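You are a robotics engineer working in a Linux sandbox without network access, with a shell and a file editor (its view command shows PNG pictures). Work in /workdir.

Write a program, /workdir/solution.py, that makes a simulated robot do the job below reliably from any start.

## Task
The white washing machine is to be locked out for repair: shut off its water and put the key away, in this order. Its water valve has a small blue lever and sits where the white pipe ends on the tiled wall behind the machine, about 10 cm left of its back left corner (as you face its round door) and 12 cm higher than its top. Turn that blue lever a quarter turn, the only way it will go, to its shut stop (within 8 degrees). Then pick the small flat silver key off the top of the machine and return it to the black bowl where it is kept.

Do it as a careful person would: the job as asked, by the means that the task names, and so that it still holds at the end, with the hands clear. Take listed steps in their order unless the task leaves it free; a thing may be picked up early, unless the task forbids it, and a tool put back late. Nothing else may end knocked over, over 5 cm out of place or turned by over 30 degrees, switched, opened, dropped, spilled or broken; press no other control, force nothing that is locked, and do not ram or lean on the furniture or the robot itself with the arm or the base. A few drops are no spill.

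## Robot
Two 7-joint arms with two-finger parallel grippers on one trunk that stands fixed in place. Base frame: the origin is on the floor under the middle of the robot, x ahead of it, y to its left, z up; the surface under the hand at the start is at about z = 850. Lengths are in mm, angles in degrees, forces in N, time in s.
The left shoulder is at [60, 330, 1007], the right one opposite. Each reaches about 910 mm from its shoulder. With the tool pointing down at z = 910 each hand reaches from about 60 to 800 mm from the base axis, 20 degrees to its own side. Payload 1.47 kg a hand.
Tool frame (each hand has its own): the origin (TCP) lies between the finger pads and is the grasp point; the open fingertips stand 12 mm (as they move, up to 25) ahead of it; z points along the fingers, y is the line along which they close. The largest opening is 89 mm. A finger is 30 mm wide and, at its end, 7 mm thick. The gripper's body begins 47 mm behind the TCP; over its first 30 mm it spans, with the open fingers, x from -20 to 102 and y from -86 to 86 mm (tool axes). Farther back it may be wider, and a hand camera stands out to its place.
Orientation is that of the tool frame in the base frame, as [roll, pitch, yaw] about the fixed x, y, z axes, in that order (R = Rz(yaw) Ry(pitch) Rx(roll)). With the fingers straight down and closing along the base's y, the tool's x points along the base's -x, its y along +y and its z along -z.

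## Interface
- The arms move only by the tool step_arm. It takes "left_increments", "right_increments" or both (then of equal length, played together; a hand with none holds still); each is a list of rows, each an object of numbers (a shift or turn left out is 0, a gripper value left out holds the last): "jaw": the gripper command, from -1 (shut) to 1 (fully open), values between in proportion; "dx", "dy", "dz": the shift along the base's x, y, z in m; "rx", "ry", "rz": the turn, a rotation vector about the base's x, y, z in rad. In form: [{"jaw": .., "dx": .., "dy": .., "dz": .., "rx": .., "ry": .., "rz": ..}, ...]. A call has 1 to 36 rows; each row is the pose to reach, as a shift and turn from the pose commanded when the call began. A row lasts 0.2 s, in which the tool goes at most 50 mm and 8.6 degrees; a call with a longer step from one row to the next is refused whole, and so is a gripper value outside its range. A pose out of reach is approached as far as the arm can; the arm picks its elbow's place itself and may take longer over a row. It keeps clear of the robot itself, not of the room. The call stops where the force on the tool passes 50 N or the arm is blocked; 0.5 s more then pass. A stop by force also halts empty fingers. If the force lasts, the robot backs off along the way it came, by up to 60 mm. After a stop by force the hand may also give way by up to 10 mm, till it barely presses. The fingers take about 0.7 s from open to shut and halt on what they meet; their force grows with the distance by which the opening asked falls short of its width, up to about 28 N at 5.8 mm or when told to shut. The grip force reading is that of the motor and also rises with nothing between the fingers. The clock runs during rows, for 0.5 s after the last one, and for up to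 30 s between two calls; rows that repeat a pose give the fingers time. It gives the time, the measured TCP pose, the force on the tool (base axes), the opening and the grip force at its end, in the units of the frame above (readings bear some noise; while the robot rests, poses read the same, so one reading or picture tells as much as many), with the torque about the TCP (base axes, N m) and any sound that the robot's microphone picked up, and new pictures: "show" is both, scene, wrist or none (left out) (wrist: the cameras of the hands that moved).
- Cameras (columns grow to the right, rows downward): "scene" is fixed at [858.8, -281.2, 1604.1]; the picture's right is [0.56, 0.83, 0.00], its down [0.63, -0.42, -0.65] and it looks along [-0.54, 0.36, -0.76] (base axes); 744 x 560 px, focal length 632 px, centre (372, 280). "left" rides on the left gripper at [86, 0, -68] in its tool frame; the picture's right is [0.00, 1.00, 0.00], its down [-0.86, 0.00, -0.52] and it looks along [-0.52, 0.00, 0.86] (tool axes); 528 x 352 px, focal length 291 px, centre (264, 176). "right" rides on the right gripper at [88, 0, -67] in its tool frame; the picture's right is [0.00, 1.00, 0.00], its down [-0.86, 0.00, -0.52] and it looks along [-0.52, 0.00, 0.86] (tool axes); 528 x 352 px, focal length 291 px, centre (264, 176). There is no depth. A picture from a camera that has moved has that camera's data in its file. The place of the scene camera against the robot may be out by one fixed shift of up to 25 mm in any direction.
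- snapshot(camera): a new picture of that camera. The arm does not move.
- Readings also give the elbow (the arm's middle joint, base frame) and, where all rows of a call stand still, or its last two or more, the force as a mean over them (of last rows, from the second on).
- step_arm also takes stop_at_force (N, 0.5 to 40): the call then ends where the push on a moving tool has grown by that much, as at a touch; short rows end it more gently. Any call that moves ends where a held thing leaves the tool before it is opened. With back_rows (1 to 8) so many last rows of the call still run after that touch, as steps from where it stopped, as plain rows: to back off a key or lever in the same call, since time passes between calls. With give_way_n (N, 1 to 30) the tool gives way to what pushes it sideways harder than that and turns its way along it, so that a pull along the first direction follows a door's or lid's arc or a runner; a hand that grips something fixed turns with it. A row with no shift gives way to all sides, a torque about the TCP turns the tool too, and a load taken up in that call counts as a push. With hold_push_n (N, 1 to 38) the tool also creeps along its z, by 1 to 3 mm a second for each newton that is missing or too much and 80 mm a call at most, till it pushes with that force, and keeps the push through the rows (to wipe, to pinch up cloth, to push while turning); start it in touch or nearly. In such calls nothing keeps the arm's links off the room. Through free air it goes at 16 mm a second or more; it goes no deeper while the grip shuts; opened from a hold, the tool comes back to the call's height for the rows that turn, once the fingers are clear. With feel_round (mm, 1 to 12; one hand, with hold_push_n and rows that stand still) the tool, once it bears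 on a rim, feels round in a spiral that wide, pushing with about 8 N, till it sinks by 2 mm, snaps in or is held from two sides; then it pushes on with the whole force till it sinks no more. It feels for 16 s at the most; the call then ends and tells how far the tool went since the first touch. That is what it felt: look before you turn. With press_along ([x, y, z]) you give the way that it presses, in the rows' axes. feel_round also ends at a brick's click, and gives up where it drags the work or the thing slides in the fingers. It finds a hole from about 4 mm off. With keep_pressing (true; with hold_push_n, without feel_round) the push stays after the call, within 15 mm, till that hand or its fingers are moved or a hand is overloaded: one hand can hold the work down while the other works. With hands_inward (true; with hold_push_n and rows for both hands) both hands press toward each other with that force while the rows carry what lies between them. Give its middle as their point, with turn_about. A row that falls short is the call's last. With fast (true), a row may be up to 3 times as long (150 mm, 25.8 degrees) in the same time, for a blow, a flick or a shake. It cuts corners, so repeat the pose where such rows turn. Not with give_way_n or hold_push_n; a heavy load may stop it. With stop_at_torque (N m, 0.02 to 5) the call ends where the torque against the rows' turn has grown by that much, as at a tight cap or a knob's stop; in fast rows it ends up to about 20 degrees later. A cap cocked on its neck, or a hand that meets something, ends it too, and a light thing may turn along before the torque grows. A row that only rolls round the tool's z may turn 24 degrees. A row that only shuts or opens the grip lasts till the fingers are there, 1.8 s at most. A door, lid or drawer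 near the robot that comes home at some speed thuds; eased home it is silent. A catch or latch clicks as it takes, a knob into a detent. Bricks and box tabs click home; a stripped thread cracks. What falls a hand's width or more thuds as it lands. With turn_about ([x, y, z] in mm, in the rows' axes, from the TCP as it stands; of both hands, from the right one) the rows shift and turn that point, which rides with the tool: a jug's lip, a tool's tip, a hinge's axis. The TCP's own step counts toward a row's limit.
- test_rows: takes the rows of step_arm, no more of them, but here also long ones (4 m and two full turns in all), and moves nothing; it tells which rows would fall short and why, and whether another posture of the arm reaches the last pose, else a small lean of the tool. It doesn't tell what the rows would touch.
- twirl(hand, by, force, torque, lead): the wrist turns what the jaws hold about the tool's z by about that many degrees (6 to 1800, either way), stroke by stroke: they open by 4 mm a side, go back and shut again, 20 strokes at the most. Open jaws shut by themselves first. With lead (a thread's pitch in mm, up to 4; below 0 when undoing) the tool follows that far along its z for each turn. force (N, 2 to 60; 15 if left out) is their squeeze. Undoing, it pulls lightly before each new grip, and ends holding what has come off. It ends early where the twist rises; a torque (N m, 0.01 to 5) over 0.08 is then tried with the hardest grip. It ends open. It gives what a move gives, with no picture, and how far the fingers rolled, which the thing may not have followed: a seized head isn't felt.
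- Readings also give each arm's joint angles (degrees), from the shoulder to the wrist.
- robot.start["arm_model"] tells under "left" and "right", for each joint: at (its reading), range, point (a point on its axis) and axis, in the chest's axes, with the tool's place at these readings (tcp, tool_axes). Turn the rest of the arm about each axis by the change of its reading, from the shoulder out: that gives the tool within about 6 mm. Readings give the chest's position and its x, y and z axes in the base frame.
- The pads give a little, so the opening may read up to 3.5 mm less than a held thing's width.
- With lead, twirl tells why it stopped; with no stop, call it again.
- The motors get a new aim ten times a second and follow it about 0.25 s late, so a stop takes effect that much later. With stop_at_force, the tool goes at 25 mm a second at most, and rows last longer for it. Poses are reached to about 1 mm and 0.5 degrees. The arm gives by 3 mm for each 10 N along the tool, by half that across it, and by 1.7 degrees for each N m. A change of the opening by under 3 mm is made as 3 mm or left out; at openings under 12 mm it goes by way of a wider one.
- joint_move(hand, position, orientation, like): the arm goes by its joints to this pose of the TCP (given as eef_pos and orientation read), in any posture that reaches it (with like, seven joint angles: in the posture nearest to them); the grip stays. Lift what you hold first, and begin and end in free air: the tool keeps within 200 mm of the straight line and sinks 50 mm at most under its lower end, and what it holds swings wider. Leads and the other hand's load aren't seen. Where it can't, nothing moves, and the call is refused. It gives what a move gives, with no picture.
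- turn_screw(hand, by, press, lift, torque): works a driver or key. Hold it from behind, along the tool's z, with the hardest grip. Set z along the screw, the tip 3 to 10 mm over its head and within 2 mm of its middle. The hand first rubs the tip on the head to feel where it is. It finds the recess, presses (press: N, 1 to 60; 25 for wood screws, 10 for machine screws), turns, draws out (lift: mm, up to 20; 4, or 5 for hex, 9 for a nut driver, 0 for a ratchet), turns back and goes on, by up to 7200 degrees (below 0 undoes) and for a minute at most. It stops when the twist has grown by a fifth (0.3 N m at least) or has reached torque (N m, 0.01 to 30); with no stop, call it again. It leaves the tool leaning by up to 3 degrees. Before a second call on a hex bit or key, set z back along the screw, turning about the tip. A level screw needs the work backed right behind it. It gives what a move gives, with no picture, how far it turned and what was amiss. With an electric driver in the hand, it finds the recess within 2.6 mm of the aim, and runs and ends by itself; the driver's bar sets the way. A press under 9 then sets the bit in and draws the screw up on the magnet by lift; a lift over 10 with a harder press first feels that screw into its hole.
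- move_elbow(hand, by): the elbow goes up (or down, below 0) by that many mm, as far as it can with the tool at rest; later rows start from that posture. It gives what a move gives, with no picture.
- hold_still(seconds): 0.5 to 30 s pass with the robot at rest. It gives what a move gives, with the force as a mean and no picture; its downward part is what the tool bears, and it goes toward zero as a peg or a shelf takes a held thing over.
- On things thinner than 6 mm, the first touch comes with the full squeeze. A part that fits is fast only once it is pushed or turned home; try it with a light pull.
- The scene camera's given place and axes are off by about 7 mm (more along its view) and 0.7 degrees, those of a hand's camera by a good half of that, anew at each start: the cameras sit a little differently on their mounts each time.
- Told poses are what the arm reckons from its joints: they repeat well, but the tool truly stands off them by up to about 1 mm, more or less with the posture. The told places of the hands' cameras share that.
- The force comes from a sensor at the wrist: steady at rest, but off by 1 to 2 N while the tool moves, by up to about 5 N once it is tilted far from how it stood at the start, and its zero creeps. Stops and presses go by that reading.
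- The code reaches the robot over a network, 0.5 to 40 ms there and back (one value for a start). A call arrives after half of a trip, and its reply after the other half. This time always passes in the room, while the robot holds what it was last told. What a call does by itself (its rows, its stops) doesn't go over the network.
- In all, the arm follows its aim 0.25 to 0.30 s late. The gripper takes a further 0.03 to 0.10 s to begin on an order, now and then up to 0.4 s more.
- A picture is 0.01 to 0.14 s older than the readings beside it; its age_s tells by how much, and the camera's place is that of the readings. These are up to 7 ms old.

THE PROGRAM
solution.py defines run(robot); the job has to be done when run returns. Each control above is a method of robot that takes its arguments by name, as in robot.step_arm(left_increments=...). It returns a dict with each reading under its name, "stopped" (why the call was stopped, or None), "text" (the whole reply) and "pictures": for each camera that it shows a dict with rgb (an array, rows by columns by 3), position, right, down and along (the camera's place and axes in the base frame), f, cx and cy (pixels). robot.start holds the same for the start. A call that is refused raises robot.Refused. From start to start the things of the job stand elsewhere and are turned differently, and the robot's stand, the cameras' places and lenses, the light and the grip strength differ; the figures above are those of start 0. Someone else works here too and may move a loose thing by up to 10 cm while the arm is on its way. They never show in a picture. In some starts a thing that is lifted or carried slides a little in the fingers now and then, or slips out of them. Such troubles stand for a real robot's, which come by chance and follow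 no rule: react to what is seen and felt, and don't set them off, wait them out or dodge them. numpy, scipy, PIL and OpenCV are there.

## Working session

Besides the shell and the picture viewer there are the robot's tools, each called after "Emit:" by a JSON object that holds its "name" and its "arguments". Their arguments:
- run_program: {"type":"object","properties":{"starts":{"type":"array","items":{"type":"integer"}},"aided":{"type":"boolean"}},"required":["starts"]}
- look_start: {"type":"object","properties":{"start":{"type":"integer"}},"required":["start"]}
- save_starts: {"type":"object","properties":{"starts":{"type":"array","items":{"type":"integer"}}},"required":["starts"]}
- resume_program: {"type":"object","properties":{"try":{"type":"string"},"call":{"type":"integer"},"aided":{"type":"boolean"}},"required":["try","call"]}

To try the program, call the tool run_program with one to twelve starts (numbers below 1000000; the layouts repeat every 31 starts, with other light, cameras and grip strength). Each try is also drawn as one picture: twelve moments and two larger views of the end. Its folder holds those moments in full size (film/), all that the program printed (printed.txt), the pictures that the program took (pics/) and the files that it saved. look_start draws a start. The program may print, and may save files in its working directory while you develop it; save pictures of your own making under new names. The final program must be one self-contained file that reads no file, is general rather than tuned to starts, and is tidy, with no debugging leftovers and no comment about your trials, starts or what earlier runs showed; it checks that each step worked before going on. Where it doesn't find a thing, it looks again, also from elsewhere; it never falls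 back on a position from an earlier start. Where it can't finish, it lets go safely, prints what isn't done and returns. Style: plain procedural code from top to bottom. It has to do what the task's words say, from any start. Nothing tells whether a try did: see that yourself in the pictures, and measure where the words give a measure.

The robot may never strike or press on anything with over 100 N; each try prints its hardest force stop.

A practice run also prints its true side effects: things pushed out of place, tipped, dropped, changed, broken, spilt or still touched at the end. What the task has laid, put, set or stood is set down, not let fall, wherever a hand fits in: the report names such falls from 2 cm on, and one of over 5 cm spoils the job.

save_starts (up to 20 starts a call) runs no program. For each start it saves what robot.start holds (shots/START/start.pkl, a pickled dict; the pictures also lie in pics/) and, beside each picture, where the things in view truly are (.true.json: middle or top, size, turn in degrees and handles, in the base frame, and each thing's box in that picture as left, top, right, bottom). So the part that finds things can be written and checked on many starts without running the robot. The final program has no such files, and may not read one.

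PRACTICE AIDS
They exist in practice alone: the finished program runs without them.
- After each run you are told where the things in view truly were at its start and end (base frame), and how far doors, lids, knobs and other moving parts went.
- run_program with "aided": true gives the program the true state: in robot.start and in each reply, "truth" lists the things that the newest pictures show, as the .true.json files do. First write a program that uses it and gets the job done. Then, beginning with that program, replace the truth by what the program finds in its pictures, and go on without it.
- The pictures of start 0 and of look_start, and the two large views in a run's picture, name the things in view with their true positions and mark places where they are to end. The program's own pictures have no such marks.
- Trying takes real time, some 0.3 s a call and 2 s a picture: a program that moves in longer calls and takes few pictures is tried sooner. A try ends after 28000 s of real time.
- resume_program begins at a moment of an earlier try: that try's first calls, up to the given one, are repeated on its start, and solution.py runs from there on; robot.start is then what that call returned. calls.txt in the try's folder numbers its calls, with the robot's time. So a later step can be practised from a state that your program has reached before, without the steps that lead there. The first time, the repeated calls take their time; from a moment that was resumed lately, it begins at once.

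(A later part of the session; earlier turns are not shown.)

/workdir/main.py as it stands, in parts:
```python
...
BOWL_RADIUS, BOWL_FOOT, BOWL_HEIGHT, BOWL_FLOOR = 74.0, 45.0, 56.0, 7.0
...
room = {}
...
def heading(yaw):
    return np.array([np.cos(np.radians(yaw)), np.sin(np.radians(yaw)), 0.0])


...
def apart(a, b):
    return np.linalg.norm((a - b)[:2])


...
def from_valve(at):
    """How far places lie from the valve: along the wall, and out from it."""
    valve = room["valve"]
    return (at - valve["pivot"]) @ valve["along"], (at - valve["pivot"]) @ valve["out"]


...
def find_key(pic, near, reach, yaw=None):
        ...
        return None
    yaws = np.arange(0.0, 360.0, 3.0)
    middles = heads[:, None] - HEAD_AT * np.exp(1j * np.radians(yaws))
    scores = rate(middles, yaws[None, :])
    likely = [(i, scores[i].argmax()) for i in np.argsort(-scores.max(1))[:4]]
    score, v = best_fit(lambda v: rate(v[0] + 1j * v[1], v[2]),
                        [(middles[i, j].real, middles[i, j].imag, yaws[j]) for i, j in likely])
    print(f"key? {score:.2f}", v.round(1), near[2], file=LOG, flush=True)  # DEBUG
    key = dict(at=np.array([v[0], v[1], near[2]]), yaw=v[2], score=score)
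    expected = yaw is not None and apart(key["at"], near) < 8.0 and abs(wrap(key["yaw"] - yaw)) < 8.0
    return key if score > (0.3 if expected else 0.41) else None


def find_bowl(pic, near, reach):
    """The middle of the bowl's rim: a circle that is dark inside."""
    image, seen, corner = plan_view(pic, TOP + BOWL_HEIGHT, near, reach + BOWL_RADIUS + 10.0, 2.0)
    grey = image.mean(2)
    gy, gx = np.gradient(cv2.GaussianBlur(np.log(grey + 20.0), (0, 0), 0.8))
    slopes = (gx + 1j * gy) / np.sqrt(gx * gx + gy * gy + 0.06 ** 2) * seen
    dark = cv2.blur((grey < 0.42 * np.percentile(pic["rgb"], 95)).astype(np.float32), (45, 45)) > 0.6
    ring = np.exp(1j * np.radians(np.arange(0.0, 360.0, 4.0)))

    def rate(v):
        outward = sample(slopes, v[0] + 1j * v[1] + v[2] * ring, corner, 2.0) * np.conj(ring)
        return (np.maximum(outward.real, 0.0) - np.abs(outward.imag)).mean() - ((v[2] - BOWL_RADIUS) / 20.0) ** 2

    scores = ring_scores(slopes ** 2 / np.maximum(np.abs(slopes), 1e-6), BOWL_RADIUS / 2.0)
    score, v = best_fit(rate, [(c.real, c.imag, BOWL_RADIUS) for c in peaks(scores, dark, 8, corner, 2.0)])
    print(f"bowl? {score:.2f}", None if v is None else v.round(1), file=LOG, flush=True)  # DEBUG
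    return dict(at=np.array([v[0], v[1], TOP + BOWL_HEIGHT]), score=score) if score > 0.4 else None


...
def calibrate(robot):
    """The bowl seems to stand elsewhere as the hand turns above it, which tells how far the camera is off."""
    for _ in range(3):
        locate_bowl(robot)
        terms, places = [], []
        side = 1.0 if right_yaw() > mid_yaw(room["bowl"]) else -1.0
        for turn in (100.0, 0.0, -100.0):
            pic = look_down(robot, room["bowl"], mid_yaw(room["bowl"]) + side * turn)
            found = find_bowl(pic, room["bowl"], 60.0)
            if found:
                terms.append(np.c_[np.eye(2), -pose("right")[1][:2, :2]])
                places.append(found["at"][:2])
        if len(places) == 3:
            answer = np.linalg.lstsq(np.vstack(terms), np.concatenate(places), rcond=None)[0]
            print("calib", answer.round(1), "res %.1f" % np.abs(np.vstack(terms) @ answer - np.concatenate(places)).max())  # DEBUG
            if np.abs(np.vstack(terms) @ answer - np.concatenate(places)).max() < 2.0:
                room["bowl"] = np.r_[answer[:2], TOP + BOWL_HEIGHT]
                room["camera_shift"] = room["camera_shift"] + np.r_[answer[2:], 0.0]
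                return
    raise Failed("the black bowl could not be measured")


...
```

Emit:
{"name": "run_program", "arguments": {"starts": [32,36,63,64,65,66,67,68,69,70,71,72]}}

```text
start 32: the program ran to its end; ended at 115 s after 78 calls; force stops 0; side effects: none; picture: runs/026_start32/film.png
truly, at the start (base frame, mm): washer water lever middle [542.0, 229.0, 970.0], turned to 90.0 degrees (shut 0.0, open 90.0); door key middle [281.0, -206.0, 851.0], turned -7.0 degrees; black bowl middle [612.0, -25.0, 878.0], turned -45.0 degrees; washing machine soap drawer middle [363.0, -216.0, 770.0], slid to 0.0 (shut 0.0, open 200.0); round wooden board middle [624.0, -350.0, 858.0], turned -15.0 degrees
truly, at the end (base frame, mm): washer water lever middle [498.0, 229.0, 970.0], turned to -0.0 degrees (shut 0.0, open 90.0); door key middle [607.0, -24.0, 858.0], turned -7.0 degrees; black bowl middle [612.0, -25.0, 878.0], turned -45.0 degrees; washing machine soap drawer middle [363.0, -216.0, 770.0], slid to 0.0 (shut 0.0, open 200.0); round wooden board middle [624.0, -350.0, 858.0], turned -15.0 degrees
truly, parts that move: washer water lever turns from 0 (shut) to 90 (open) degrees: 90 at the start, -0 to 90 on the way, -0 at the end; washing machine soap drawer slides from 0 (shut) to 200 (open) mm: 0 at the start, 0 to 0 on the way, 0 at the end; washing machine program dial turns from 0 (shut) to 315 (open) degrees: 0 at the start, 0 to 0 on the way, 0 at the end
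lever 3 [519.8 251.4 971.8 -45. ] rms 0.50
The water is shut off: the lever has turned by 90 degrees.
calib [610.8 -24.9  -3.7  -2.2] res 0.3
pinch 11.5/0.1 18.8 9.7 7.2 8.5 1.7 14.6 9.3 2.2 -> 1.9
The key lies in the bowl.

start 36: the program ran to its end; ended at 102 s after 75 calls; force stops 0; side effects: none; picture: runs/026_start36/film.png
truly, at the start (base frame, mm): washer water lever middle [542.0, 300.0, 970.0], turned to 90.0 degrees (shut 0.0, open 90.0); door key middle [404.0, -58.0, 851.0], turned -15.0 degrees; black bowl middle [612.0, 46.0, 878.0], turned -45.0 degrees; washing machine soap drawer middle [363.0, -145.0, 770.0], slid to 0.0 (shut 0.0, open 200.0)
truly, at the end (base frame, mm): washer water lever middle [498.0, 300.0, 970.0], turned to -0.0 degrees (shut 0.0, open 90.0); door key middle [606.0, 48.0, 858.0], turned -16.0 degrees; black bowl middle [612.0, 46.0, 878.0], turned -45.0 degrees; washing machine soap drawer middle [363.0, -145.0, 770.0], slid to 0.0 (shut 0.0, open 200.0); round wooden board middle [624.0, -279.0, 858.0], turned -15.0 degrees
truly, parts that move: washer water lever turns from 0 (shut) to 90 (open) degrees: 90 at the start, -0 to 90 on the way, -0 at the end; washing machine soap drawer slides from 0 (shut) to 200 (open) mm: 0 at the start, 0 to 0 on the way, 0 at the end; washing machine program dial turns from 0 (shut) to 315 (open) degrees: 0 at the start, 0 to 0 on the way, 0 at the end
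lever 3 [519.5 320.9 970.2 -45.1] rms 0.51
The water is shut off: the lever has turned by 90 degrees.
calib [609.3  47.5  -0.3  -1.6] res 0.8
pinch 8.5/1.3 4.9 11.1 12.0 13.1 13.6 8.5/0.1 2.2 -> 2.0
The key lies in the bowl.

start 63: the program ran to its end; ended at 82 s after 54 calls; force stops 0; side effects: none; picture: runs/026_start63/film.png
truly, at the start (base frame, mm): washer water lever middle [542.0, 229.0, 970.0], turned to 90.0 degrees (shut 0.0, open 90.0); door key middle [281.0, -206.0, 851.0], turned -7.0 degrees; black bowl middle [612.0, -25.0, 878.0], turned -45.0 degrees; washing machine soap drawer middle [363.0, -216.0, 770.0], slid to 0.0 (shut 0.0, open 200.0)
truly, at the end (base frame, mm): washer water lever middle [498.0, 229.0, 970.0], turned to -0.0 degrees (shut 0.0, open 90.0); door key middle [606.0, -24.0, 858.0], turned -7.0 degrees; black bowl middle [612.0, -25.0, 878.0], turned -45.0 degrees; washing machine soap drawer middle [363.0, -216.0, 770.0], slid to 0.0 (shut 0.0, open 200.0); round wooden board middle [625.0, -350.0, 858.0], turned -15.0 degrees
truly, parts that move: washer water lever turns from 0 (shut) to 90 (open) degrees: 90 at the start, -0 to 90 on the way, -0 at the end; washing machine soap drawer slides from 0 (shut) to 200 (open) mm: 0 at the start, 0 to 0 on the way, 0 at the end; washing machine program dial turns from 0 (shut) to 315 (open) degrees: 0 at the start, 0 to 0 on the way, 0 at the end
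lever 3 [519.7 251.3 970.9 -45. ] rms 0.49
The water is shut off: the lever has turned by 90 degrees.
calib [609.8 -24.2  -4.7  -0.8] res 1.2
pinch 3.2 -> 3.1
The key lies in the bowl.

start 64: the program ran to its end; ended at 93 s after 64 calls; force stops 0; side effects: none; picture: runs/026_start64/film.png
truly, at the start (base frame, mm): washer water lever middle [542.0, 229.0, 970.0], turned to 90.0 degrees (shut 0.0, open 90.0); door key middle [395.0, -89.0, 851.0], turned -50.0 degrees; black bowl middle [612.0, -25.0, 878.0], turned -45.0 degrees; round wooden board middle [625.0, -350.0, 858.0], turned -15.0 degrees
truly, at the end (base frame, mm): washer water lever middle [498.0, 229.0, 970.0], turned to -0.0 degrees (shut 0.0, open 90.0); door key middle [610.0, -23.0, 858.0], turned -50.0 degrees; black bowl middle [612.0, -24.0, 878.0], turned -45.0 degrees; washing machine soap drawer middle [363.0, -216.0, 770.0], slid to 0.0 (shut 0.0, open 200.0)
truly, parts that move: washer water lever turns from 0 (shut) to 90 (open) degrees: 90 at the start, -0 to 90 on the way, -0 at the end; washing machine soap drawer slides from 0 (shut) to 200 (open) mm: 0 at the start, 0 to 0 on the way, 0 at the end
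lever 3 [519.6 250.8 969.4 -45.4] rms 0.35
The water is shut off: the lever has turned by 89 degrees.
calib [611.8 -25.1  -0.9  -1.1] res 1.6
pinch 8.5/0.9 8.0 8.7/2.0 8.2 2.5 -> 2.5
The key lies in the bowl.

start 65: the program ran to its end; ended at 117 s after 77 calls; force stops 0; side effects: none; picture: runs/026_start65/film.png
truly, at the start (base frame, mm): washer water lever middle [542.0, 229.0, 970.0], turned to 90.0 degrees (shut 0.0, open 90.0); door key middle [333.0, -185.0, 851.0], turned -81.0 degrees; black bowl middle [563.0, 55.0, 878.0], turned 128.0 degrees
truly, at the end (base frame, mm): washer water lever middle [498.0, 229.0, 970.0], turned to 0.0 degrees (shut 0.0, open 90.0); door key middle [563.0, 60.0, 858.0], turned -80.0 degrees; black bowl middle [563.0, 55.0, 878.0], turned 128.0 degrees; washing machine soap drawer middle [363.0, -216.0, 770.0], slid to 0.0 (shut 0.0, open 200.0); washing machine program dial middle [426.0, -408.0, 776.0], turned to 0.0 degrees (shut 0.0, open 315.0); round wooden board middle [624.0, -350.0, 858.0], turned -15.0 degrees
truly, parts that move: washer water lever turns from 0 (shut) to 90 (open) degrees: 90 at the start, -0 to 90 on the way, 0 at the end; washing machine soap drawer slides from 0 (shut) to 200 (open) mm: 0 at the start, 0 to 0 on the way, 0 at the end; washing machine program dial turns from 0 (shut) to 315 (open) degrees: 0 at the start, 0 to 0 on the way, 0 at the end
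lever 3 [519.4 251.1 969.9 -45. ] rms 0.50
The water is shut off: the lever has turned by 89 degrees.
calib [563.1  54.9  -1.5  -4.9] res 1.6
pinch 15.6 7.3 8.4/1.1 8.4/2.0 -> 0.1 FAIL
pinch 3.6 -> 3.6
The key lies in the bowl.

start 66: the program ran to its end; ended at 82 s after 58 calls; force stops 0; side effects: none; picture: runs/026_start66/film.png
truly, at the start (base frame, mm): washer water lever middle [542.0, 229.0, 970.0], turned to 90.0 degrees (shut 0.0, open 90.0); door key middle [486.0, -71.0, 851.0], turned -50.0 degrees; black bowl middle [612.0, -25.0, 878.0], turned -45.0 degrees; washing machine soap drawer middle [363.0, -216.0, 770.0], slid to 0.0 (shut 0.0, open 200.0)
truly, at the end (base frame, mm): washer water lever middle [498.0, 229.0, 970.0], turned to -0.0 degrees (shut 0.0, open 90.0); door key middle [609.0, -21.0, 858.0], turned -50.0 degrees; black bowl middle [612.0, -25.0, 878.0], turned -45.0 degrees; washing machine soap drawer middle [363.0, -216.0, 770.0], slid to 0.0 (shut 0.0, open 200.0)
truly, parts that move: washer water lever turns from 0 (shut) to 90 (open) degrees: 90 at the start, -0 to 90 on the way, -0 at the end; washing machine soap drawer slides from 0 (shut) to 200 (open) mm: 0 at the start, 0 to 0 on the way, 0 at the end; washing machine program dial turns from 0 (shut) to 315 (open) degrees: 0 at the start, 0 to 0 on the way, 0 at the end
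lever 3 [521.6 250.8 968.1 -45.4] rms 0.38
The water is shut off: the lever has turned by 91 degrees.
calib [612.6 -24.4   0.5  -2.7] res 0.6
pinch 8.7/2.2 2.1 -> 2.6
The key lies in the bowl.

start 67: the program ran to its end; ended at 77 s after 52 calls; force stops 0; side effects: none; picture: runs/026_start67/film.png
truly, at the start (base frame, mm): washer water lever middle [542.0, 300.0, 970.0], turned to 90.0 degrees (shut 0.0, open 90.0); door key middle [404.0, -58.0, 851.0], turned -15.0 degrees; black bowl middle [612.0, 46.0, 878.0], turned -45.0 degrees; washing machine soap drawer middle [363.0, -145.0, 770.0], slid to 0.0 (shut 0.0, open 200.0); round wooden board middle [624.0, -279.0, 858.0], turned -15.0 degrees
truly, at the end (base frame, mm): washer water lever middle [498.0, 300.0, 970.0], turned to 0.0 degrees (shut 0.0, open 90.0); door key middle [606.0, 49.0, 858.0], turned -14.0 degrees; black bowl middle [612.0, 46.0, 878.0], turned -45.0 degrees; washing machine soap drawer middle [363.0, -145.0, 770.0], slid to 0.0 (shut 0.0, open 200.0)
truly, parts that move: washer water lever turns from 0 (shut) to 90 (open) degrees: 90 at the start, -0 to 90 on the way, 0 at the end; washing machine soap drawer slides from 0 (shut) to 200 (open) mm: 0 at the start, 0 to 0 on the way, 0 at the end
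lever 3 [517.8 322.5 971.8 -45. ] rms 0.37
The water is shut off: the lever has turned by 89 degrees.
calib [612.1  47.8   1.9   2.7] res 1.1
pinch 3.0 -> 3.5
The key lies in the bowl.

start 68: the program ran to its end; ended at 87 s after 62 calls; force stops 0; side effects: none; picture: runs/026_start68/film.png
truly, at the start (base frame, mm): washer water lever middle [506.0, 194.0, 970.0], turned to 90.0 degrees (shut 0.0, open 90.0); door key middle [346.0, -195.0, 851.0], turned 79.0 degrees; black bowl middle [539.0, 27.0, 878.0], turned -48.0 degrees; washing machine soap drawer middle [328.0, -251.0, 770.0], slid to 0.0 (shut 0.0, open 200.0)
truly, at the end (base frame, mm): washer water lever middle [462.0, 194.0, 970.0], turned to -0.0 degrees (shut 0.0, open 90.0); door key middle [537.0, 22.0, 858.0], turned 79.0 degrees; black bowl middle [539.0, 27.0, 878.0], turned -48.0 degrees; washing machine soap drawer middle [328.0, -251.0, 770.0], slid to 0.0 (shut 0.0, open 200.0); round wooden board middle [589.0, -385.0, 858.0], turned -15.0 degrees
truly, parts that move: washer water lever turns from 0 (shut) to 90 (open) degrees: 90 at the start, -0 to 90 on the way, -0 at the end; washing machine soap drawer slides from 0 (shut) to 200 (open) mm: 0 at the start, 0 to 0 on the way, 0 at the end
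lever 3 [483.3 215.3 967.7 -45.4] rms 0.45
The water is shut off: the lever has turned by 90 degrees.
calib [538.9  27.4  -1.3   2.7] res 2.6
calib [537.5  26.7  -2.    2.4] res 2.0
pinch 3.1 -> 3.2
The key lies in the bowl.

start 69: the program ran to its end; ended at 110 s after 78 calls; force stops 0; side effects: none; picture: runs/026_start69/film.png
truly, at the start (base frame, mm): washer water lever middle [542.0, 229.0, 970.0], turned to 90.0 degrees (shut 0.0, open 90.0); door key middle [348.0, -173.0, 851.0], turned -148.0 degrees; black bowl middle [612.0, -25.0, 878.0], turned -45.0 degrees; washing machine soap drawer middle [363.0, -216.0, 770.0], slid to 0.0 (shut 0.0, open 200.0)
truly, at the end (base frame, mm): washer water lever middle [498.0, 229.0, 970.0], turned to 0.0 degrees (shut 0.0, open 90.0); door key middle [616.0, -23.0, 858.0], turned -146.0 degrees; black bowl middle [612.0, -25.0, 878.0], turned -45.0 degrees; washing machine soap drawer middle [363.0, -216.0, 770.0], slid to 0.0 (shut 0.0, open 200.0); washing machine program dial middle [426.0, -408.0, 776.0], turned to 0.0 degrees (shut 0.0, open 315.0); round wooden board middle [625.0, -350.0, 858.0], turned -15.0 degrees
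truly, parts that move: washer water lever turns from 0 (shut) to 90 (open) degrees: 90 at the start, -0 to 90 on the way, 0 at the end; washing machine soap drawer slides from 0 (shut) to 200 (open) mm: 0 at the start, 0 to 0 on the way, 0 at the end; washing machine program dial turns from 0 (shut) to 315 (open) degrees: 0 at the start, 0 to 0 on the way, 0 at the end
lever 3 [519.9 251.3 970.9 -45.3] rms 0.41
The water is shut off: the lever has turned by 89 degrees.
calib [611.2 -26.2   0.9   2.1] res 0.9
pinch 4.6 1.3 8.3/0.1 4.5 6.1 7.4 3.2 -> 3.9
The key lies in the bowl.

start 70: the program ran to its end; ended at 109 s after 74 calls; force stops 0; side effects: none; picture: runs/026_start70/film.png
truly, at the start (base frame, mm): washer water lever middle [542.0, 229.0, 970.0], turned to 90.0 degrees (shut 0.0, open 90.0); door key middle [404.0, -175.0, 851.0], turned 106.0 degrees; black bowl middle [612.0, -25.0, 878.0], turned -45.0 degrees; washing machine soap drawer middle [363.0, -216.0, 770.0], slid to 0.0 (shut 0.0, open 200.0); round wooden board middle [624.0, -350.0, 858.0], turned -15.0 degrees
truly, at the end (base frame, mm): washer water lever middle [498.0, 229.0, 970.0], turned to 0.0 degrees (shut 0.0, open 90.0); door key middle [612.0, -31.0, 858.0], turned 108.0 degrees; black bowl middle [612.0, -25.0, 878.0], turned -45.0 degrees; washing machine soap drawer middle [363.0, -216.0, 770.0], slid to 0.0 (shut 0.0, open 200.0); washing machine program dial middle [426.0, -408.0, 776.0], turned to 0.0 degrees (shut 0.0, open 315.0); round wooden board middle [624.0, -350.0, 858.0], turned -15.0 degrees
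truly, parts that move: washer water lever turns from 0 (shut) to 90 (open) degrees: 90 at the start, -0 to 90 on the way, 0 at the end; washing machine soap drawer slides from 0 (shut) to 200 (open) mm: 0 at the start, 0 to 0 on the way, 0 at the end; washing machine program dial turns from 0 (shut) to 315 (open) degrees: 0 at the start, 0 to 0 on the way, 0 at the end
lever 3 [520.8 251.  970.8 -46. ] rms 0.45
The water is shut off: the lever has turned by 89 degrees.
calib [610.8 -26.7  -5.   -3.6] res 0.4
pinch 0.6 4.2 8.0 4.7 9.3 7.6 2.5 -> 2.3
The key lies in the bowl.

start 71: the program ran to its end; ended at 115 s after 78 calls; force stops 0; side effects: none; picture: runs/026_start71/film.png
truly, at the start (base frame, mm): washer water lever middle [542.0, 229.0, 970.0], turned to 90.0 degrees (shut 0.0, open 90.0); door key middle [307.0, -235.0, 851.0], turned -119.0 degrees; black bowl middle [612.0, -25.0, 878.0], turned -45.0 degrees; washing machine soap drawer middle [363.0, -216.0, 770.0], slid to 0.0 (shut 0.0, open 200.0); round wooden board middle [625.0, -350.0, 858.0], turned -15.0 degrees
truly, at the end (base frame, mm): washer water lever middle [498.0, 229.0, 970.0], turned to -0.0 degrees (shut 0.0, open 90.0); door key middle [613.0, -20.0, 858.0], turned -118.0 degrees; black bowl middle [612.0, -25.0, 878.0], turned -45.0 degrees; washing machine soap drawer middle [363.0, -216.0, 770.0], slid to 0.0 (shut 0.0, open 200.0); washing machine program dial middle [426.0, -408.0, 776.0], turned to 0.0 degrees (shut 0.0, open 315.0); round wooden board middle [625.0, -350.0, 858.0], turned -15.0 degrees
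truly, parts that move: washer water lever turns from 0 (shut) to 90 (open) degrees: 90 at the start, -0 to 90 on the way, -0 at the end; washing machine soap drawer slides from 0 (shut) to 200 (open) mm: 0 at the start, 0 to 0 on the way, 0 at the end; washing machine program dial turns from 0 (shut) to 315 (open) degrees: 0 at the start, 0 to 0 on the way, 0 at the end
lever 3 [520.3 250.7 973.5 -45.7] rms 0.44
The water is shut off: the lever has turned by 89 degrees.
calib [609.7 -24.5   5.7  -2.9] res 0.8
pinch 8.2/8.0 8.2/1.5 8.2/4.7 8.2/7.2 8.2/7.1 8.2/5.8 8.2/7.9 8.2/15.2 8.2/2.8 -> 3.2
The key lies in the bowl.

start 72: the program ran to its end; ended at 109 s after 77 calls; force stops 0; side effects: none; picture: runs/026_start72/film.png
truly, at the start (base frame, mm): washer water lever middle [506.0, 194.0, 970.0], turned to 90.0 degrees (shut 0.0, open 90.0); door key middle [402.0, -75.0, 851.0], turned 104.0 degrees; black bowl middle [532.0, 23.0, 878.0], turned 137.0 degrees
truly, at the end (base frame, mm): washer water lever middle [462.0, 194.0, 970.0], turned to 0.0 degrees (shut 0.0, open 90.0); door key middle [534.0, 15.0, 858.0], turned 104.0 degrees; black bowl middle [532.0, 23.0, 878.0], turned 137.0 degrees; round wooden board middle [589.0, -385.0, 858.0], turned -15.0 degrees; washing machine program dial middle [391.0, -444.0, 776.0], turned to 0.0 degrees (shut 0.0, open 315.0)
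truly, parts that move: washer water lever turns from 0 (shut) to 90 (open) degrees: 90 at the start, -0 to 90 on the way, 0 at the end; washing machine program dial turns from 0 (shut) to 315 (open) degrees: 0 at the start, 0 to 0 on the way, 0 at the end
lever 3 [484.  214.9 973.2 -45. ] rms 0.47
The water is shut off: the lever has turned by 89 degrees.
calib [531.3  22.9  -9.6  -0.8] res 2.1
calib [531.4  22.8  -9.2  -0.6] res 1.4
pinch 4.4 7.0 4.9 4.3 4.3 4.5 3.2 -> 3.0
The key lies in the bowl.
```

```bash
cd /workdir; cat runs/02[0-9]_start*/printed.txt | grep -h calib | awk '{print $NF}' | sort -n | tr '\n' ' '; echo; for d in runs/026_start*; do echo $d; grep -h 'key?' $d/log.txt | tr '\n' ';'; echo; done; ls runs/026_start70; cat runs/026_start70/calls.txt | head -40
```

```text
0.3 0.4 0.4 0.4 0.4 0.4 0.4 0.5 0.6 0.6 0.6 0.6 0.8 0.8 0.8 0.9 0.9 0.9 1.0 1.1 1.1 1.1 1.2 1.3 1.3 1.4 1.4 1.5 1.6 1.6 1.6 1.6 1.6 1.6 1.7 1.7 1.7 1.7 1.8 1.8 2.0 2.1 2.1 2.2 2.6 
runs/026_start32
key? 0.67 [ 268.4 -182.2  352.1] 850.0;key? 0.72 [ 281.3 -202.5  353.5] 850.0;key? 0.67 [ 279.3 -203.7  353.5] 850.0;key? 0.86 [604.3 -24.  353.4] 857.0;
runs/026_start36
key? 0.71 [423.9 -48.4 344.7] 850.0;key? 0.76 [403.3 -54.2 344.7] 850.0;key? 0.78 [402.  -55.1 344.6] 850.0;key? 0.82 [602.7  50.3 345.1] 857.0;
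runs/026_start63
key? 0.55 [ 279.2 -200.9  357.1] 850.0;key? 0.69 [ 280.1 -202.4  353.2] 850.0;key? 0.70 [ 279.  -204.1  353. ] 850.0;key? 0.84 [603.4 -23.3 352.9] 857.0;
runs/026_start64
key? 0.71 [ 398.1 -105.3  310.7] 850.0;key? 0.73 [394.8 -86.4 309.6] 850.0;key? 0.74 [394.9 -85.4 309.7] 850.0;key? 0.82 [608.7 -20.5 310.5] 857.0;
runs/026_start65
key? 0.75 [ 339.6 -171.   278.4] 850.0;key? 0.75 [ 334.  -181.4  279.1] 850.0;key? 0.66 [ 333.8 -186.3  279.1] 850.0;key? 0.66 [ 333.3 -185.9  279.8] 850.0;key? 0.85 [562.   58.1 281.1] 857.0;
runs/026_start66
key? 0.72 [491.7 -85.2 310.2] 850.0;key? 0.74 [487.3 -69.5 309.4] 850.0;key? 0.70 [487.4 -69.1 309.8] 850.0;key? 0.79 [608.3 -18.4 309.8] 857.0;
runs/026_start67
key? 0.70 [384.8 -64.2 344.9] 850.0;key? 0.67 [406.1 -54.6 345.2] 850.0;key? 0.75 [405.3 -56.  345.6] 850.0;key? 0.81 [605.8  51.4 345.7] 857.0;
runs/026_start68
key? 0.77 [ 364.5 -197.5   78.7] 850.0;key? 0.70 [ 346.8 -193.9   78. ] 850.0;key? 0.73 [ 344.9 -195.2   79. ] 850.0;key? 0.80 [535.3  23.4  78.7] 857.0;
runs/026_start69
key? 0.60 [ 322.2 -159.4  214.5] 850.0;key? 0.72 [ 348.6 -174.   212.2] 850.0;key? 0.74 [ 348.  -173.8  212.1] 850.0;key? 0.46 [ 346.3 -175.4  213.7] 850.0;key? 0.80 [615.1 -24.2 214. ] 857.0;
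runs/026_start70
key? 0.70 [ 404.7 -172.2  107. ] 850.0;key? 0.73 [ 401.9 -173.7  106.2] 850.0;key? 0.63 [ 403.4 -176.3  107.6] 850.0;key? 0.82 [612.2 -34.4 108.3] 857.0;
runs/026_start71
key? 0.69 [ 320.1 -231.5  239.2] 850.0;key? 0.76 [ 306.9 -232.8  240.6] 850.0;key? 0.67 [ 303.9 -237.   241.8] 850.0;key? 0.76 [610.  -20.7 241.5] 857.0;
runs/026_start72
key? 0.72 [408.6 -56.8 105.7] 850.0;key? 0.68 [402.6 -73.2 104.7] 850.0;key? 0.61 [400.  -73.6 103.8] 850.0;key? 0.82 [533.1  15.9 103.8] 857.0;
calls.txt
film
film.png
log.txt
pics
printed.txt
solution.py
1 1.4 s step_arm
2 3.2 s step_arm
3 3.2 s snapshot
4 5.0 s step_arm
5 5.0 s snapshot
6 7.0 s step_arm
7 7.0 s snapshot
8 8.6 s step_arm
9 11.1 s step_arm
10 17.1 s step_arm
11 24.8 s step_arm
12 26.4 s step_arm
13 27.8 s step_arm
14 27.8 s snapshot
15 31.4 s step_arm
16 31.4 s snapshot
17 34.0 s step_arm
18 34.1 s snapshot
19 35.2 s step_arm
20 36.1 s move_elbow
21 36.1 s snapshot
22 39.5 s step_arm
23 40.5 s move_elbow
24 40.6 s snapshot
25 44.1 s step_arm
26 45.3 s move_elbow
27 45.4 s snapshot
28 45.4 s snapshot
29 47.6 s step_arm
30 47.6 s snapshot
31 53.1 s step_arm
32 54.1 s move_elbow
33 54.1 s snapshot
34 55.0 s step_arm
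35 58.3 s step_arm
36 59.1 s step_arm
37 61.5 s step_arm
38 62.5 s step_arm
39 63.6 s step_arm
40 64.8 s step_arm
```

View /workdir/runs/026_start72/film.png

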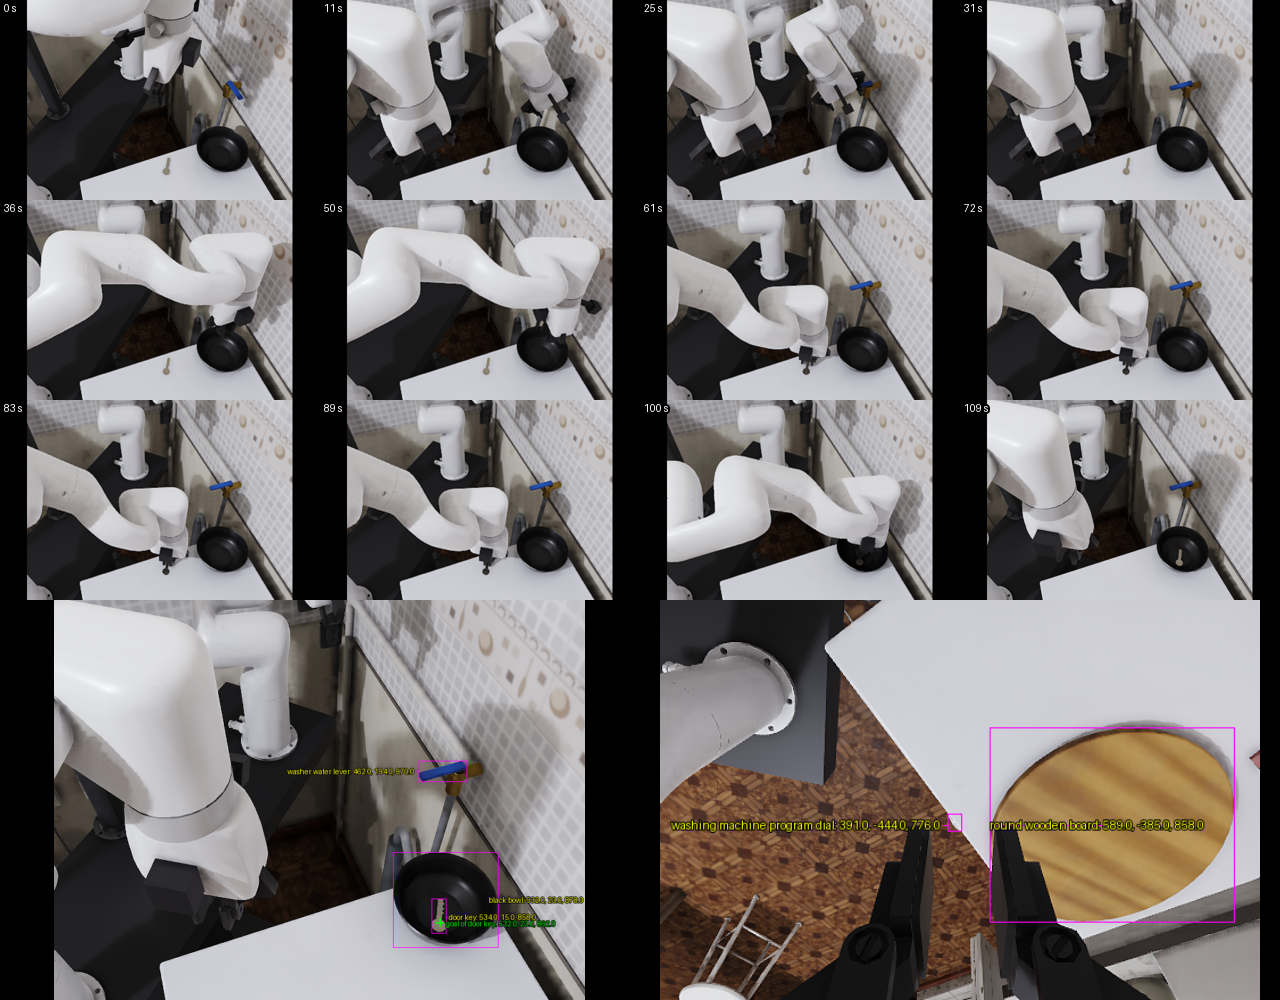

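```bash
cd /workdir
python - <<'E'
s=open('main.py').read()
old="""            if np.abs(np.vstack(terms) @ answer - np.concatenate(places)).max() < 2.0:"""
assert old in s
s=s.replace(old,old.replace("2.0","3.5"))
s=s.replace("yaw=v[2], score=score)","yaw=v[2])").replace("TOP + BOWL_HEIGHT]), score=score)","TOP + BOWL_HEIGHT]))")
open('main.py','w').write(s)
import re
t=''.join(l for l in s.splitlines(True) if '# DEBUG' not in l)
t=re.sub(r'\n{4,}','\n\n\n',t)
open('solution.py','w').write(t)
E
python - <<'E'
import ast,re
src=open('/workdir/solution.py').read()
tree=ast.parse(src)
names=[n.id for n in ast.walk(tree) if isinstance(n,ast.Name) and isinstance(n.ctx,ast.Load)]
for n in tree.body:
    if isinstance(n,ast.FunctionDef):
        if n.name not in names: print('unused fn',n.name)
        loads={x.id for x in ast.walk(n) if isinstance(x,ast.Name) and isinstance(x.ctx,ast.Load)}
        for x in ast.walk(n):
            if isinstance(x,ast.Name) and isinstance(x.ctx,ast.Store) and x.id not in loads and x.id!='_': print('unused local',n.name,x.id)
            if isinstance(x,ast.arg) and x.arg not in loads: print('unused arg',n.name,x.arg)
    if isinstance(n,ast.Assign):
        for x in ast.walk(n):
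            if isinstance(x,ast.Name) and isinstance(x.ctx,ast.Store) and x.id not in names: print('unused const',x.id)
    if isinstance(n,(ast.Import,ast.ImportFrom)):
        for a in n.names:
            if (a.asname or a.name) not in names: print('unused import',a.name)
import builtins
defined={x.id for x in ast.walk(tree) if isinstance(x,ast.Name) and isinstance(x.ctx,ast.Store)}|{x.name for x in ast.walk(tree) if isinstance(x,(ast.FunctionDef,ast.ClassDef,ast.ExceptHandler))}|{x.arg for x in ast.walk(tree) if isinstance(x,ast.arg)}|{(a.asname or a.name) for x in ast.walk(tree) if isinstance(x,(ast.Import,ast.ImportFrom)) for a in x.names}
print('undefined',set(names)-defined-set(dir(builtins)))
print([ (i+1,len(l)) for i,l in enumerate(src.splitlines()) if len(l)>120], len(src.splitlines()))
E
grep -n 'DEBUG\|LOG\|HOOK\|open(\|print(' solution.py; tail -60 solution.py
```

```text
unused fn run
undefined set()
[] 775
474:    print(f"The water is shut off: the lever has turned by {turn:.0f} degrees.")
752:                print("The key slipped on the way.")
767:        print("The key lies in the bowl.")
769:        print(f"Not done: {left_to_do} ({trouble}).")
775:        print(f"The right hand could not be withdrawn ({trouble}).")
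    way = [(at, axes)]
    for _ in range(4):
        if not carry(robot, way + [(np.r_[at[:2], rim + 9.0], axes)], 15.0):
            return False
        yaw = free_yaw(room["bowl"], right_yaw())
        off_middle = 8.0 * blade_ahead * heading(yaw)
        way = upright_way(np.r_[room["bowl"][:2], rim + 9.0] + off_middle, yaw)
        if not carry(robot, way + [(way[-1][0] - 12.0 * UP, way[-1][1])], 25.0):
            return False
        at, axes = pose("right")
        found = find_bowl(corrected_picture(robot), room["bowl"], 130.0)
        if found and apart(found["at"] + off_middle, at) < 10.0:
            room["bowl"] = found["at"]
            return carry(robot, [(np.r_[at[:2], TOP + BOWL_FLOOR + TIPS_AHEAD + 7.0], axes)], 12.0)
        found = found or find_anywhere(picture(robot, "scene"), find_bowl, TOP + BOWL_HEIGHT)
        room["bowl"] = found["at"] if found else room["bowl"]
        lift_elbow(robot, "right")
        way = []
    raise Failed("the black bowl was lost from sight")


def put_key_away(robot):
    calibrate(robot)
    key = None
    for _ in range(14):
        key = locate_key(robot, key)
        if apart(key["at"], room["bowl"]) < BOWL_FOOT:
            return
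        yaw = lined_up(grip_place(key), key["yaw"])
        if crowded(key) or not come_down(robot, grip_place(key), yaw, GRIP_OPENING):
            locate_bowl(robot)
            drag_key(robot, key)
            locate_bowl(robot)
            key = None
        elif pinch_key(robot):
            if not carry_key(robot, key):
                print("The key slipped on the way.")
            let_go(robot)
            if key_in_bowl(robot):
                return
            key = None
    raise Failed("the key could not be brought into the bowl")


def run(robot):
    now.update(robot.start)
    left_to_do = "the water is not shut off and the key is not put away"
    try:
        room.update(valve=shut_valve(robot), bowl=None, camera_shift=np.zeros(3))
        left_to_do = "the key is not put away"
        put_key_away(robot)
        print("The key lies in the bowl.")
    except (Failed, robot.Refused) as trouble:
        print(f"Not done: {left_to_do} ({trouble}).")
    try:
        if holding():
            let_go(robot)
        rest_right(robot)
    except (Failed, robot.Refused) as trouble:
        print(f"The right hand could not be withdrawn ({trouble}).")
```

```bash
cd /workdir; cp solution.py final.py
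cat > h_moved.py <<'E'

_come_down = come_down
_state = {}
def HOOK(robot):
    seed = int(abs(robot.start["left_eef_pos"][0] * 10 + robot.start["right_eef_pos"][1] * 10))
    _state["rng"] = np.random.default_rng(seed)
    _state["n"] = 0

def come_down(robot, at, yaw, opening):
    _state["n"] += 1
    rng = _state["rng"]
    if _state["n"] == 1:
        for _ in range(100):
            wrong = at + rng.uniform(30, 100) * heading(rng.uniform(0, 360))
            a, o = from_valve(wrong)
            if apart(wrong, room["bowl"]) > 130 and 130 < a < 500 and 130 < o < 480:
                break
        print("RIG key off by", (wrong - at).round())
        return _come_down(robot, wrong, yaw, opening)
    ok = _come_down(robot, at, yaw, opening)
    if _state["n"] == 2:
        for _ in range(100):
            wrong = room["bowl"] + rng.uniform(40, 100) * heading(rng.uniform(0, 360))
            a, o = from_valve(wrong)
            if 120 < a and 70 < o:
                break
        print("RIG bowl off by", (wrong - room["bowl"]).round())
        room["bowl"] = wrong
    return ok
E
cat main.py h_moved.py > solution.py
```

```text
(no output)
```

Emit:
{"name": "run_program", "arguments": {"starts": [1,3,6,10,14,17,21,27], "aided": true}}

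```text
start 1: the program ran to its end; ended at 144 s after 106 calls; force stops 0; side effects: none; picture: runs/027_start1/film.png
truly, at the start (base frame, mm): washer water lever middle [542.0, 229.0, 970.0], turned to 90.0 degrees (shut 0.0, open 90.0); door key middle [281.0, -206.0, 851.0], turned -7.0 degrees; black bowl middle [612.0, -25.0, 878.0], turned -45.0 degrees; washing machine soap drawer middle [363.0, -216.0, 770.0], slid to 0.0 (shut 0.0, open 200.0); round wooden board middle [624.0, -350.0, 858.0], turned -15.0 degrees
truly, at the end (base frame, mm): washer water lever middle [498.0, 229.0, 970.0], turned to 0.0 degrees (shut 0.0, open 90.0); door key middle [608.0, -20.0, 858.0], turned -6.0 degrees; black bowl middle [612.0, -23.0, 878.0], turned -44.0 degrees; washing machine soap drawer middle [363.0, -216.0, 770.0], slid to 0.0 (shut 0.0, open 200.0); washing machine program dial middle [426.0, -408.0, 776.0], turned to 0.0 degrees (shut 0.0, open 315.0); round wooden board middle [624.0, -350.0, 858.0], turned -15.0 degrees
truly, parts that move: washer water lever turns from 0 (shut) to 90 (open) degrees: 90 at the start, -0 to 90 on the way, 0 at the end; washing machine soap drawer slides from 0 (shut) to 200 (open) mm: 0 at the start, 0 to 0 on the way, 0 at the end; washing machine program dial turns from 0 (shut) to 315 (open) degrees: 0 at the start, 0 to 0 on the way, 0 at the end
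lever 3 [520.8 252.2 969.  -45.6] rms 0.42
The water is shut off: the lever has turned by 91 degrees.
calib [611.3 -24.3  -2.4  -0. ] res 1.0
RIG key off by [30. 19.  0.]
pinch 6.8/2.1 -> 0.0 FAIL
RIG bowl off by [-39. -73.   0.]
pinch 7.2/4.2 0.8 7.8 5.0 0.1 9.9 6.5 4.8 4.0 0.0 3.0 -> 3.5
The key lies in the bowl.

start 3: the program ran to its end; ended at 208 s after 159 calls; force stops 0; side effects: door key was let fall 4 cm into its place; picture: runs/027_start3/film.png
truly, at the start (base frame, mm): washer water lever middle [542.0, 229.0, 970.0], turned to 90.0 degrees (shut 0.0, open 90.0); door key middle [333.0, -185.0, 851.0], turned -81.0 degrees; black bowl middle [563.0, 55.0, 878.0], turned 128.0 degrees
truly, at the end (base frame, mm): washer water lever middle [498.0, 229.0, 970.0], turned to 0.0 degrees (shut 0.0, open 90.0); door key middle [563.0, 55.0, 858.0], turned -32.0 degrees; black bowl middle [564.0, 56.0, 878.0], turned 127.0 degrees; washing machine soap drawer middle [363.0, -216.0, 770.0], slid to 0.0 (shut 0.0, open 200.0); washing machine program dial middle [426.0, -408.0, 776.0], turned to 0.0 degrees (shut 0.0, open 315.0); round wooden board middle [624.0, -350.0, 858.0], turned -15.0 degrees
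truly, parts that move: washer water lever turns from 0 (shut) to 90 (open) degrees: 90 at the start, -0 to 90 on the way, 0 at the end; washing machine program dial turns from 0 (shut) to 315 (open) degrees: 0 at the start, 0 to 0 on the way, 0 at the end; washing machine soap drawer slides from 0 (shut) to 200 (open) mm: 0 at the start, 0 to 0 on the way, 0 at the end
lever 3 [518.4 250.  970.  -45.1] rms 0.42
The water is shut off: the lever has turned by 89 degrees.
calib [563.   53.9  -7.5   3.6] res 2.1
RIG key off by [-17.  60.   0.]
pinch 7.6/1.6 7.2/1.5 0.0 7.2/1.8 0.0 7.6/0.9 6.8/0.0 6.8/1.2 7.6/1.2 7.2/0.8 7.2/1.0 6.8/1.8 0.8 7.2/0.1 7.2/0.1 4.8/0.9 7.2/0.0 7.6/0.0 7.2/0.1 1.6 FAIL
RIG bowl off by [ -9. -46.   0.]
pinch 1.2 4.3 4.0 11.2/0.0 4.6 15.0 4.6 5.2 4.7 3.4 -> 3.6
Not done: the key is not put away (the black bowl was lost from sight).

start 6: the program ran to its end; ended at 120 s after 86 calls; force stops 0; side effects: none; picture: runs/027_start6/film.png
truly, at the start (base frame, mm): washer water lever middle [506.0, 194.0, 970.0], turned to 90.0 degrees (shut 0.0, open 90.0); door key middle [346.0, -195.0, 851.0], turned 78.0 degrees; black bowl middle [539.0, 27.0, 878.0], turned -48.0 degrees
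truly, at the end (base frame, mm): washer water lever middle [462.0, 194.0, 970.0], turned to -0.0 degrees (shut 0.0, open 90.0); door key middle [542.0, 19.0, 858.0], turned 89.0 degrees; black bowl middle [539.0, 27.0, 878.0], turned -48.0 degrees; round wooden board middle [589.0, -385.0, 858.0], turned -15.0 degrees
truly, parts that move: washer water lever turns from 0 (shut) to 90 (open) degrees: 90 at the start, -0 to 90 on the way, -0 at the end
lever 3 [484.9 216.3 969.6 -44.5] rms 0.37
The water is shut off: the lever has turned by 91 degrees.
calib [537.9  26.5  -6.3   1.2] res 2.0
RIG key off by [-57. -21.   0.]
pinch 8.5/1.4 6.4/1.8 6.4/0.4 7.1/2.0 -> 0.1 FAIL
RIG bowl off by [-49. -24.   0.]
pinch 3.8 -> 3.4
The key lies in the bowl.

start 10: the program ran to its end; ended at 160 s after 116 calls; force stops 0; side effects: none; picture: runs/027_start10/film.png
truly, at the start (base frame, mm): washer water lever middle [506.0, 194.0, 970.0], turned to 90.0 degrees (shut 0.0, open 90.0); door key middle [402.0, -75.0, 851.0], turned 105.0 degrees; black bowl middle [532.0, 23.0, 878.0], turned 137.0 degrees
truly, at the end (base frame, mm): washer water lever middle [462.0, 194.0, 970.0], turned to -0.0 degrees (shut 0.0, open 90.0); door key middle [532.0, 16.0, 858.0], turned 105.0 degrees; black bowl middle [532.0, 23.0, 878.0], turned 137.0 degrees; round wooden board middle [589.0, -385.0, 858.0], turned -15.0 degrees; washing machine program dial middle [391.0, -443.0, 776.0], turned to 0.0 degrees (shut 0.0, open 315.0)
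truly, parts that move: washer water lever turns from 0 (shut) to 90 (open) degrees: 90 at the start, -0 to 90 on the way, -0 at the end; washing machine program dial turns from 0 (shut) to 315 (open) degrees: 0 at the start, 0 to 0 on the way, 0 at the end
lever 3 [483.6 216.  970.2 -45.6] rms 0.34
The water is shut off: the lever has turned by 88 degrees.
calib [532.8  23.1  -5.5  -0.9] res 1.9
RIG key off by [-41. -87.   0.]
pinch 8.4/0.1 7.6/0.0 7.2/0.1 7.2/0.0 7.2/0.1 6.8/0.0 7.6/0.0 5.2/1.8 0.1 7.2/0.1 0.0 7.6/0.1 7.2/0.0 7.6/2.0 -> 0.0 FAIL
RIG bowl off by [-60. -67.   0.]
pinch 2.1 -> 1.6
The key lies in the bowl.

start 14: the program ran to its end; ended at 129 s after 93 calls; force stops 0; side effects: none; picture: runs/027_start14/film.png
truly, at the start (base frame, mm): washer water lever middle [542.0, 229.0, 970.0], turned to 90.0 degrees (shut 0.0, open 90.0); door key middle [413.0, -131.0, 851.0], turned -20.0 degrees; black bowl middle [518.0, 8.0, 878.0], turned 129.0 degrees
truly, at the end (base frame, mm): washer water lever middle [498.0, 229.0, 970.0], turned to -0.0 degrees (shut 0.0, open 90.0); door key middle [517.0, 10.0, 858.0], turned -20.0 degrees; black bowl middle [519.0, 8.0, 878.0], turned 129.0 degrees; washing machine soap drawer middle [363.0, -216.0, 770.0], slid to 0.0 (shut 0.0, open 200.0)
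truly, parts that move: washer water lever turns from 0 (shut) to 90 (open) degrees: 90 at the start, -0 to 90 on the way, -0 at the end; washing machine program dial turns from 0 (shut) to 315 (open) degrees: 0 at the start, 0 to 0 on the way, 0 at the end; washing machine soap drawer slides from 0 (shut) to 200 (open) mm: 0 at the start, 0 to 0 on the way, 0 at the end
lever 3 [520.4 249.  971.8 -45.4] rms 0.40
The water is shut off: the lever has turned by 89 degrees.
calib [519.8   8.3  -0.9   0.1] res 1.7
RIG key off by [ 80. -31.   0.]
pinch 7.7/0.1 0.1 6.5/0.9 7.7/1.3 7.7/0.1 7.1/0.1 7.7/1.1 7.7/0.0 6.5/1.9 -> 0.1 FAIL
RIG bowl off by [ 41. -15.   0.]
pinch 8.3/1.9 -> 0.9
The key lies in the bowl.

start 17: the program ran to its end; ended at 170 s after 128 calls; force stops 0; side effects: none; picture: runs/027_start17/film.png
truly, at the start (base frame, mm): washer water lever middle [542.0, 229.0, 970.0], turned to 90.0 degrees (shut 0.0, open 90.0); door key middle [442.0, -70.0, 851.0], turned -86.0 degrees; black bowl middle [612.0, -25.0, 878.0], turned -45.0 degrees; washing machine soap drawer middle [363.0, -216.0, 770.0], slid to 0.0 (shut 0.0, open 200.0)
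truly, at the end (base frame, mm): washer water lever middle [498.0, 229.0, 970.0], turned to 0.0 degrees (shut 0.0, open 90.0); door key middle [609.0, -14.0, 858.0], turned -81.0 degrees; black bowl middle [611.0, -25.0, 878.0], turned -46.0 degrees; washing machine soap drawer middle [363.0, -216.0, 770.0], slid to 0.0 (shut 0.0, open 200.0); washing machine program dial middle [426.0, -408.0, 776.0], turned to 0.0 degrees (shut 0.0, open 315.0); round wooden board middle [624.0, -350.0, 858.0], turned -15.0 degrees
truly, parts that move: washer water lever turns from 0 (shut) to 90 (open) degrees: 90 at the start, -0 to 90 on the way, 0 at the end; washing machine soap drawer slides from 0 (shut) to 200 (open) mm: 0 at the start, 0 to 0 on the way, 0 at the end; washing machine program dial turns from 0 (shut) to 315 (open) degrees: 0 at the start, 0 to 0 on the way, 0 at the end
lever 3 [519.8 250.7 971.  -45.1] rms 0.41
The water is shut off: the lever has turned by 88 degrees.
calib [610.8 -23.6  -2.3  -1. ] res 1.0
RIG key off by [25. 29.  0.]
pinch 7.5/0.0 6.4/0.6 6.7/0.1 0.0 6.7/0.0 7.5/0.1 6.4/0.0 6.4/0.0 7.2/0.1 6.4/0.6 0.9 6.4/0.0 6.7/0.1 7.2/0.0 6.4/0.1 7.2/0.8 7.5/0.1 5.5/1.0 6.4/0.2 7.5/0.0 FAIL
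RIG bowl off by [ 5. 70.  0.]
pinch 15.8 2.9 -> 2.2
The key lies in the bowl.

start 21: the program ran to its end; ended at 146 s after 101 calls; force stops 0; side effects: none; picture: runs/027_start21/film.png
truly, at the start (base frame, mm): washer water lever middle [542.0, 229.0, 970.0], turned to 90.0 degrees (shut 0.0, open 90.0); door key middle [304.0, -250.0, 851.0], turned 150.0 degrees; black bowl middle [612.0, -25.0, 878.0], turned -45.0 degrees; washing machine soap drawer middle [363.0, -216.0, 770.0], slid to 0.0 (shut 0.0, open 200.0)
truly, at the end (base frame, mm): washer water lever middle [498.0, 229.0, 970.0], turned to -0.0 degrees (shut 0.0, open 90.0); door key middle [614.0, -30.0, 858.0], turned 149.0 degrees; black bowl middle [612.0, -25.0, 878.0], turned -45.0 degrees; washing machine soap drawer middle [363.0, -216.0, 770.0], slid to 0.0 (shut 0.0, open 200.0); round wooden board middle [625.0, -350.0, 858.0], turned -15.0 degrees
truly, parts that move: washer water lever turns from 0 (shut) to 90 (open) degrees: 90 at the start, -0 to 90 on the way, -0 at the end; washing machine soap drawer slides from 0 (shut) to 200 (open) mm: 0 at the start, 0 to 0 on the way, 0 at the end; washing machine program dial turns from 0 (shut) to 315 (open) degrees: 0 at the start, 0 to 0 on the way, 0 at the end
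lever 3 [520.4 250.8 969.5 -46.6] rms 0.37
The water is shut off: the lever has turned by 88 degrees.
calib [609.9 -22.9   3.6   2.4] res 0.5
RIG key off by [ 72. -27.   0.]
pinch 6.8/1.9 -> 0.1 FAIL
RIG bowl off by [-43.  17.   0.]
pinch 7.4 5.2 4.5 4.1 8.5/0.1 7.4 5.9 6.5 5.0 2.8 -> 2.4
The key lies in the bowl.

start 27: the program ran to its end; ended at 168 s after 128 calls; force stops 0; side effects: none; picture: runs/027_start27/film.png
truly, at the start (base frame, mm): washer water lever middle [542.0, 229.0, 970.0], turned to 90.0 degrees (shut 0.0, open 90.0); door key middle [467.0, -57.0, 851.0], turned -45.0 degrees; black bowl middle [612.0, -25.0, 878.0], turned -45.0 degrees; washing machine soap drawer middle [363.0, -216.0, 770.0], slid to 0.0 (shut 0.0, open 200.0)
truly, at the end (base frame, mm): washer water lever middle [498.0, 229.0, 970.0], turned to -0.0 degrees (shut 0.0, open 90.0); door key middle [609.0, -22.0, 858.0], turned -45.0 degrees; black bowl middle [612.0, -25.0, 878.0], turned -45.0 degrees; washing machine soap drawer middle [363.0, -216.0, 770.0], slid to 0.0 (shut 0.0, open 200.0); round wooden board middle [625.0, -350.0, 858.0], turned -15.0 degrees
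truly, parts that move: washer water lever turns from 0 (shut) to 90 (open) degrees: 90 at the start, -0 to 90 on the way, -0 at the end; washing machine soap drawer slides from 0 (shut) to 200 (open) mm: 0 at the start, 0 to 0 on the way, 0 at the end; washing machine program dial turns from 0 (shut) to 315 (open) degrees: 0 at the start, 0 to 0 on the way, 0 at the end
lever 3 [520.  251.5 972.5 -45.1] rms 0.55
The water is shut off: the lever has turned by 89 degrees.
calib [612.7 -22.9  -1.7   1.7] res 1.3
RIG key off by [-21.  57.   0.]
pinch 6.0/0.8 7.6/0.9 0.5 7.6/0.1 8.4/0.3 6.8/0.0 0.3 0.0 7.6/1.6 0.1 7.2/0.1 6.8/0.9 1.3 6.4/0.0 7.2/0.0 8.4/2.0 -> 0.0 FAIL
RIG bowl off by [-100.    5.    0.]
pinch 7.9 15.0 2.0 -> 1.3
The key lies in the bowl.
```

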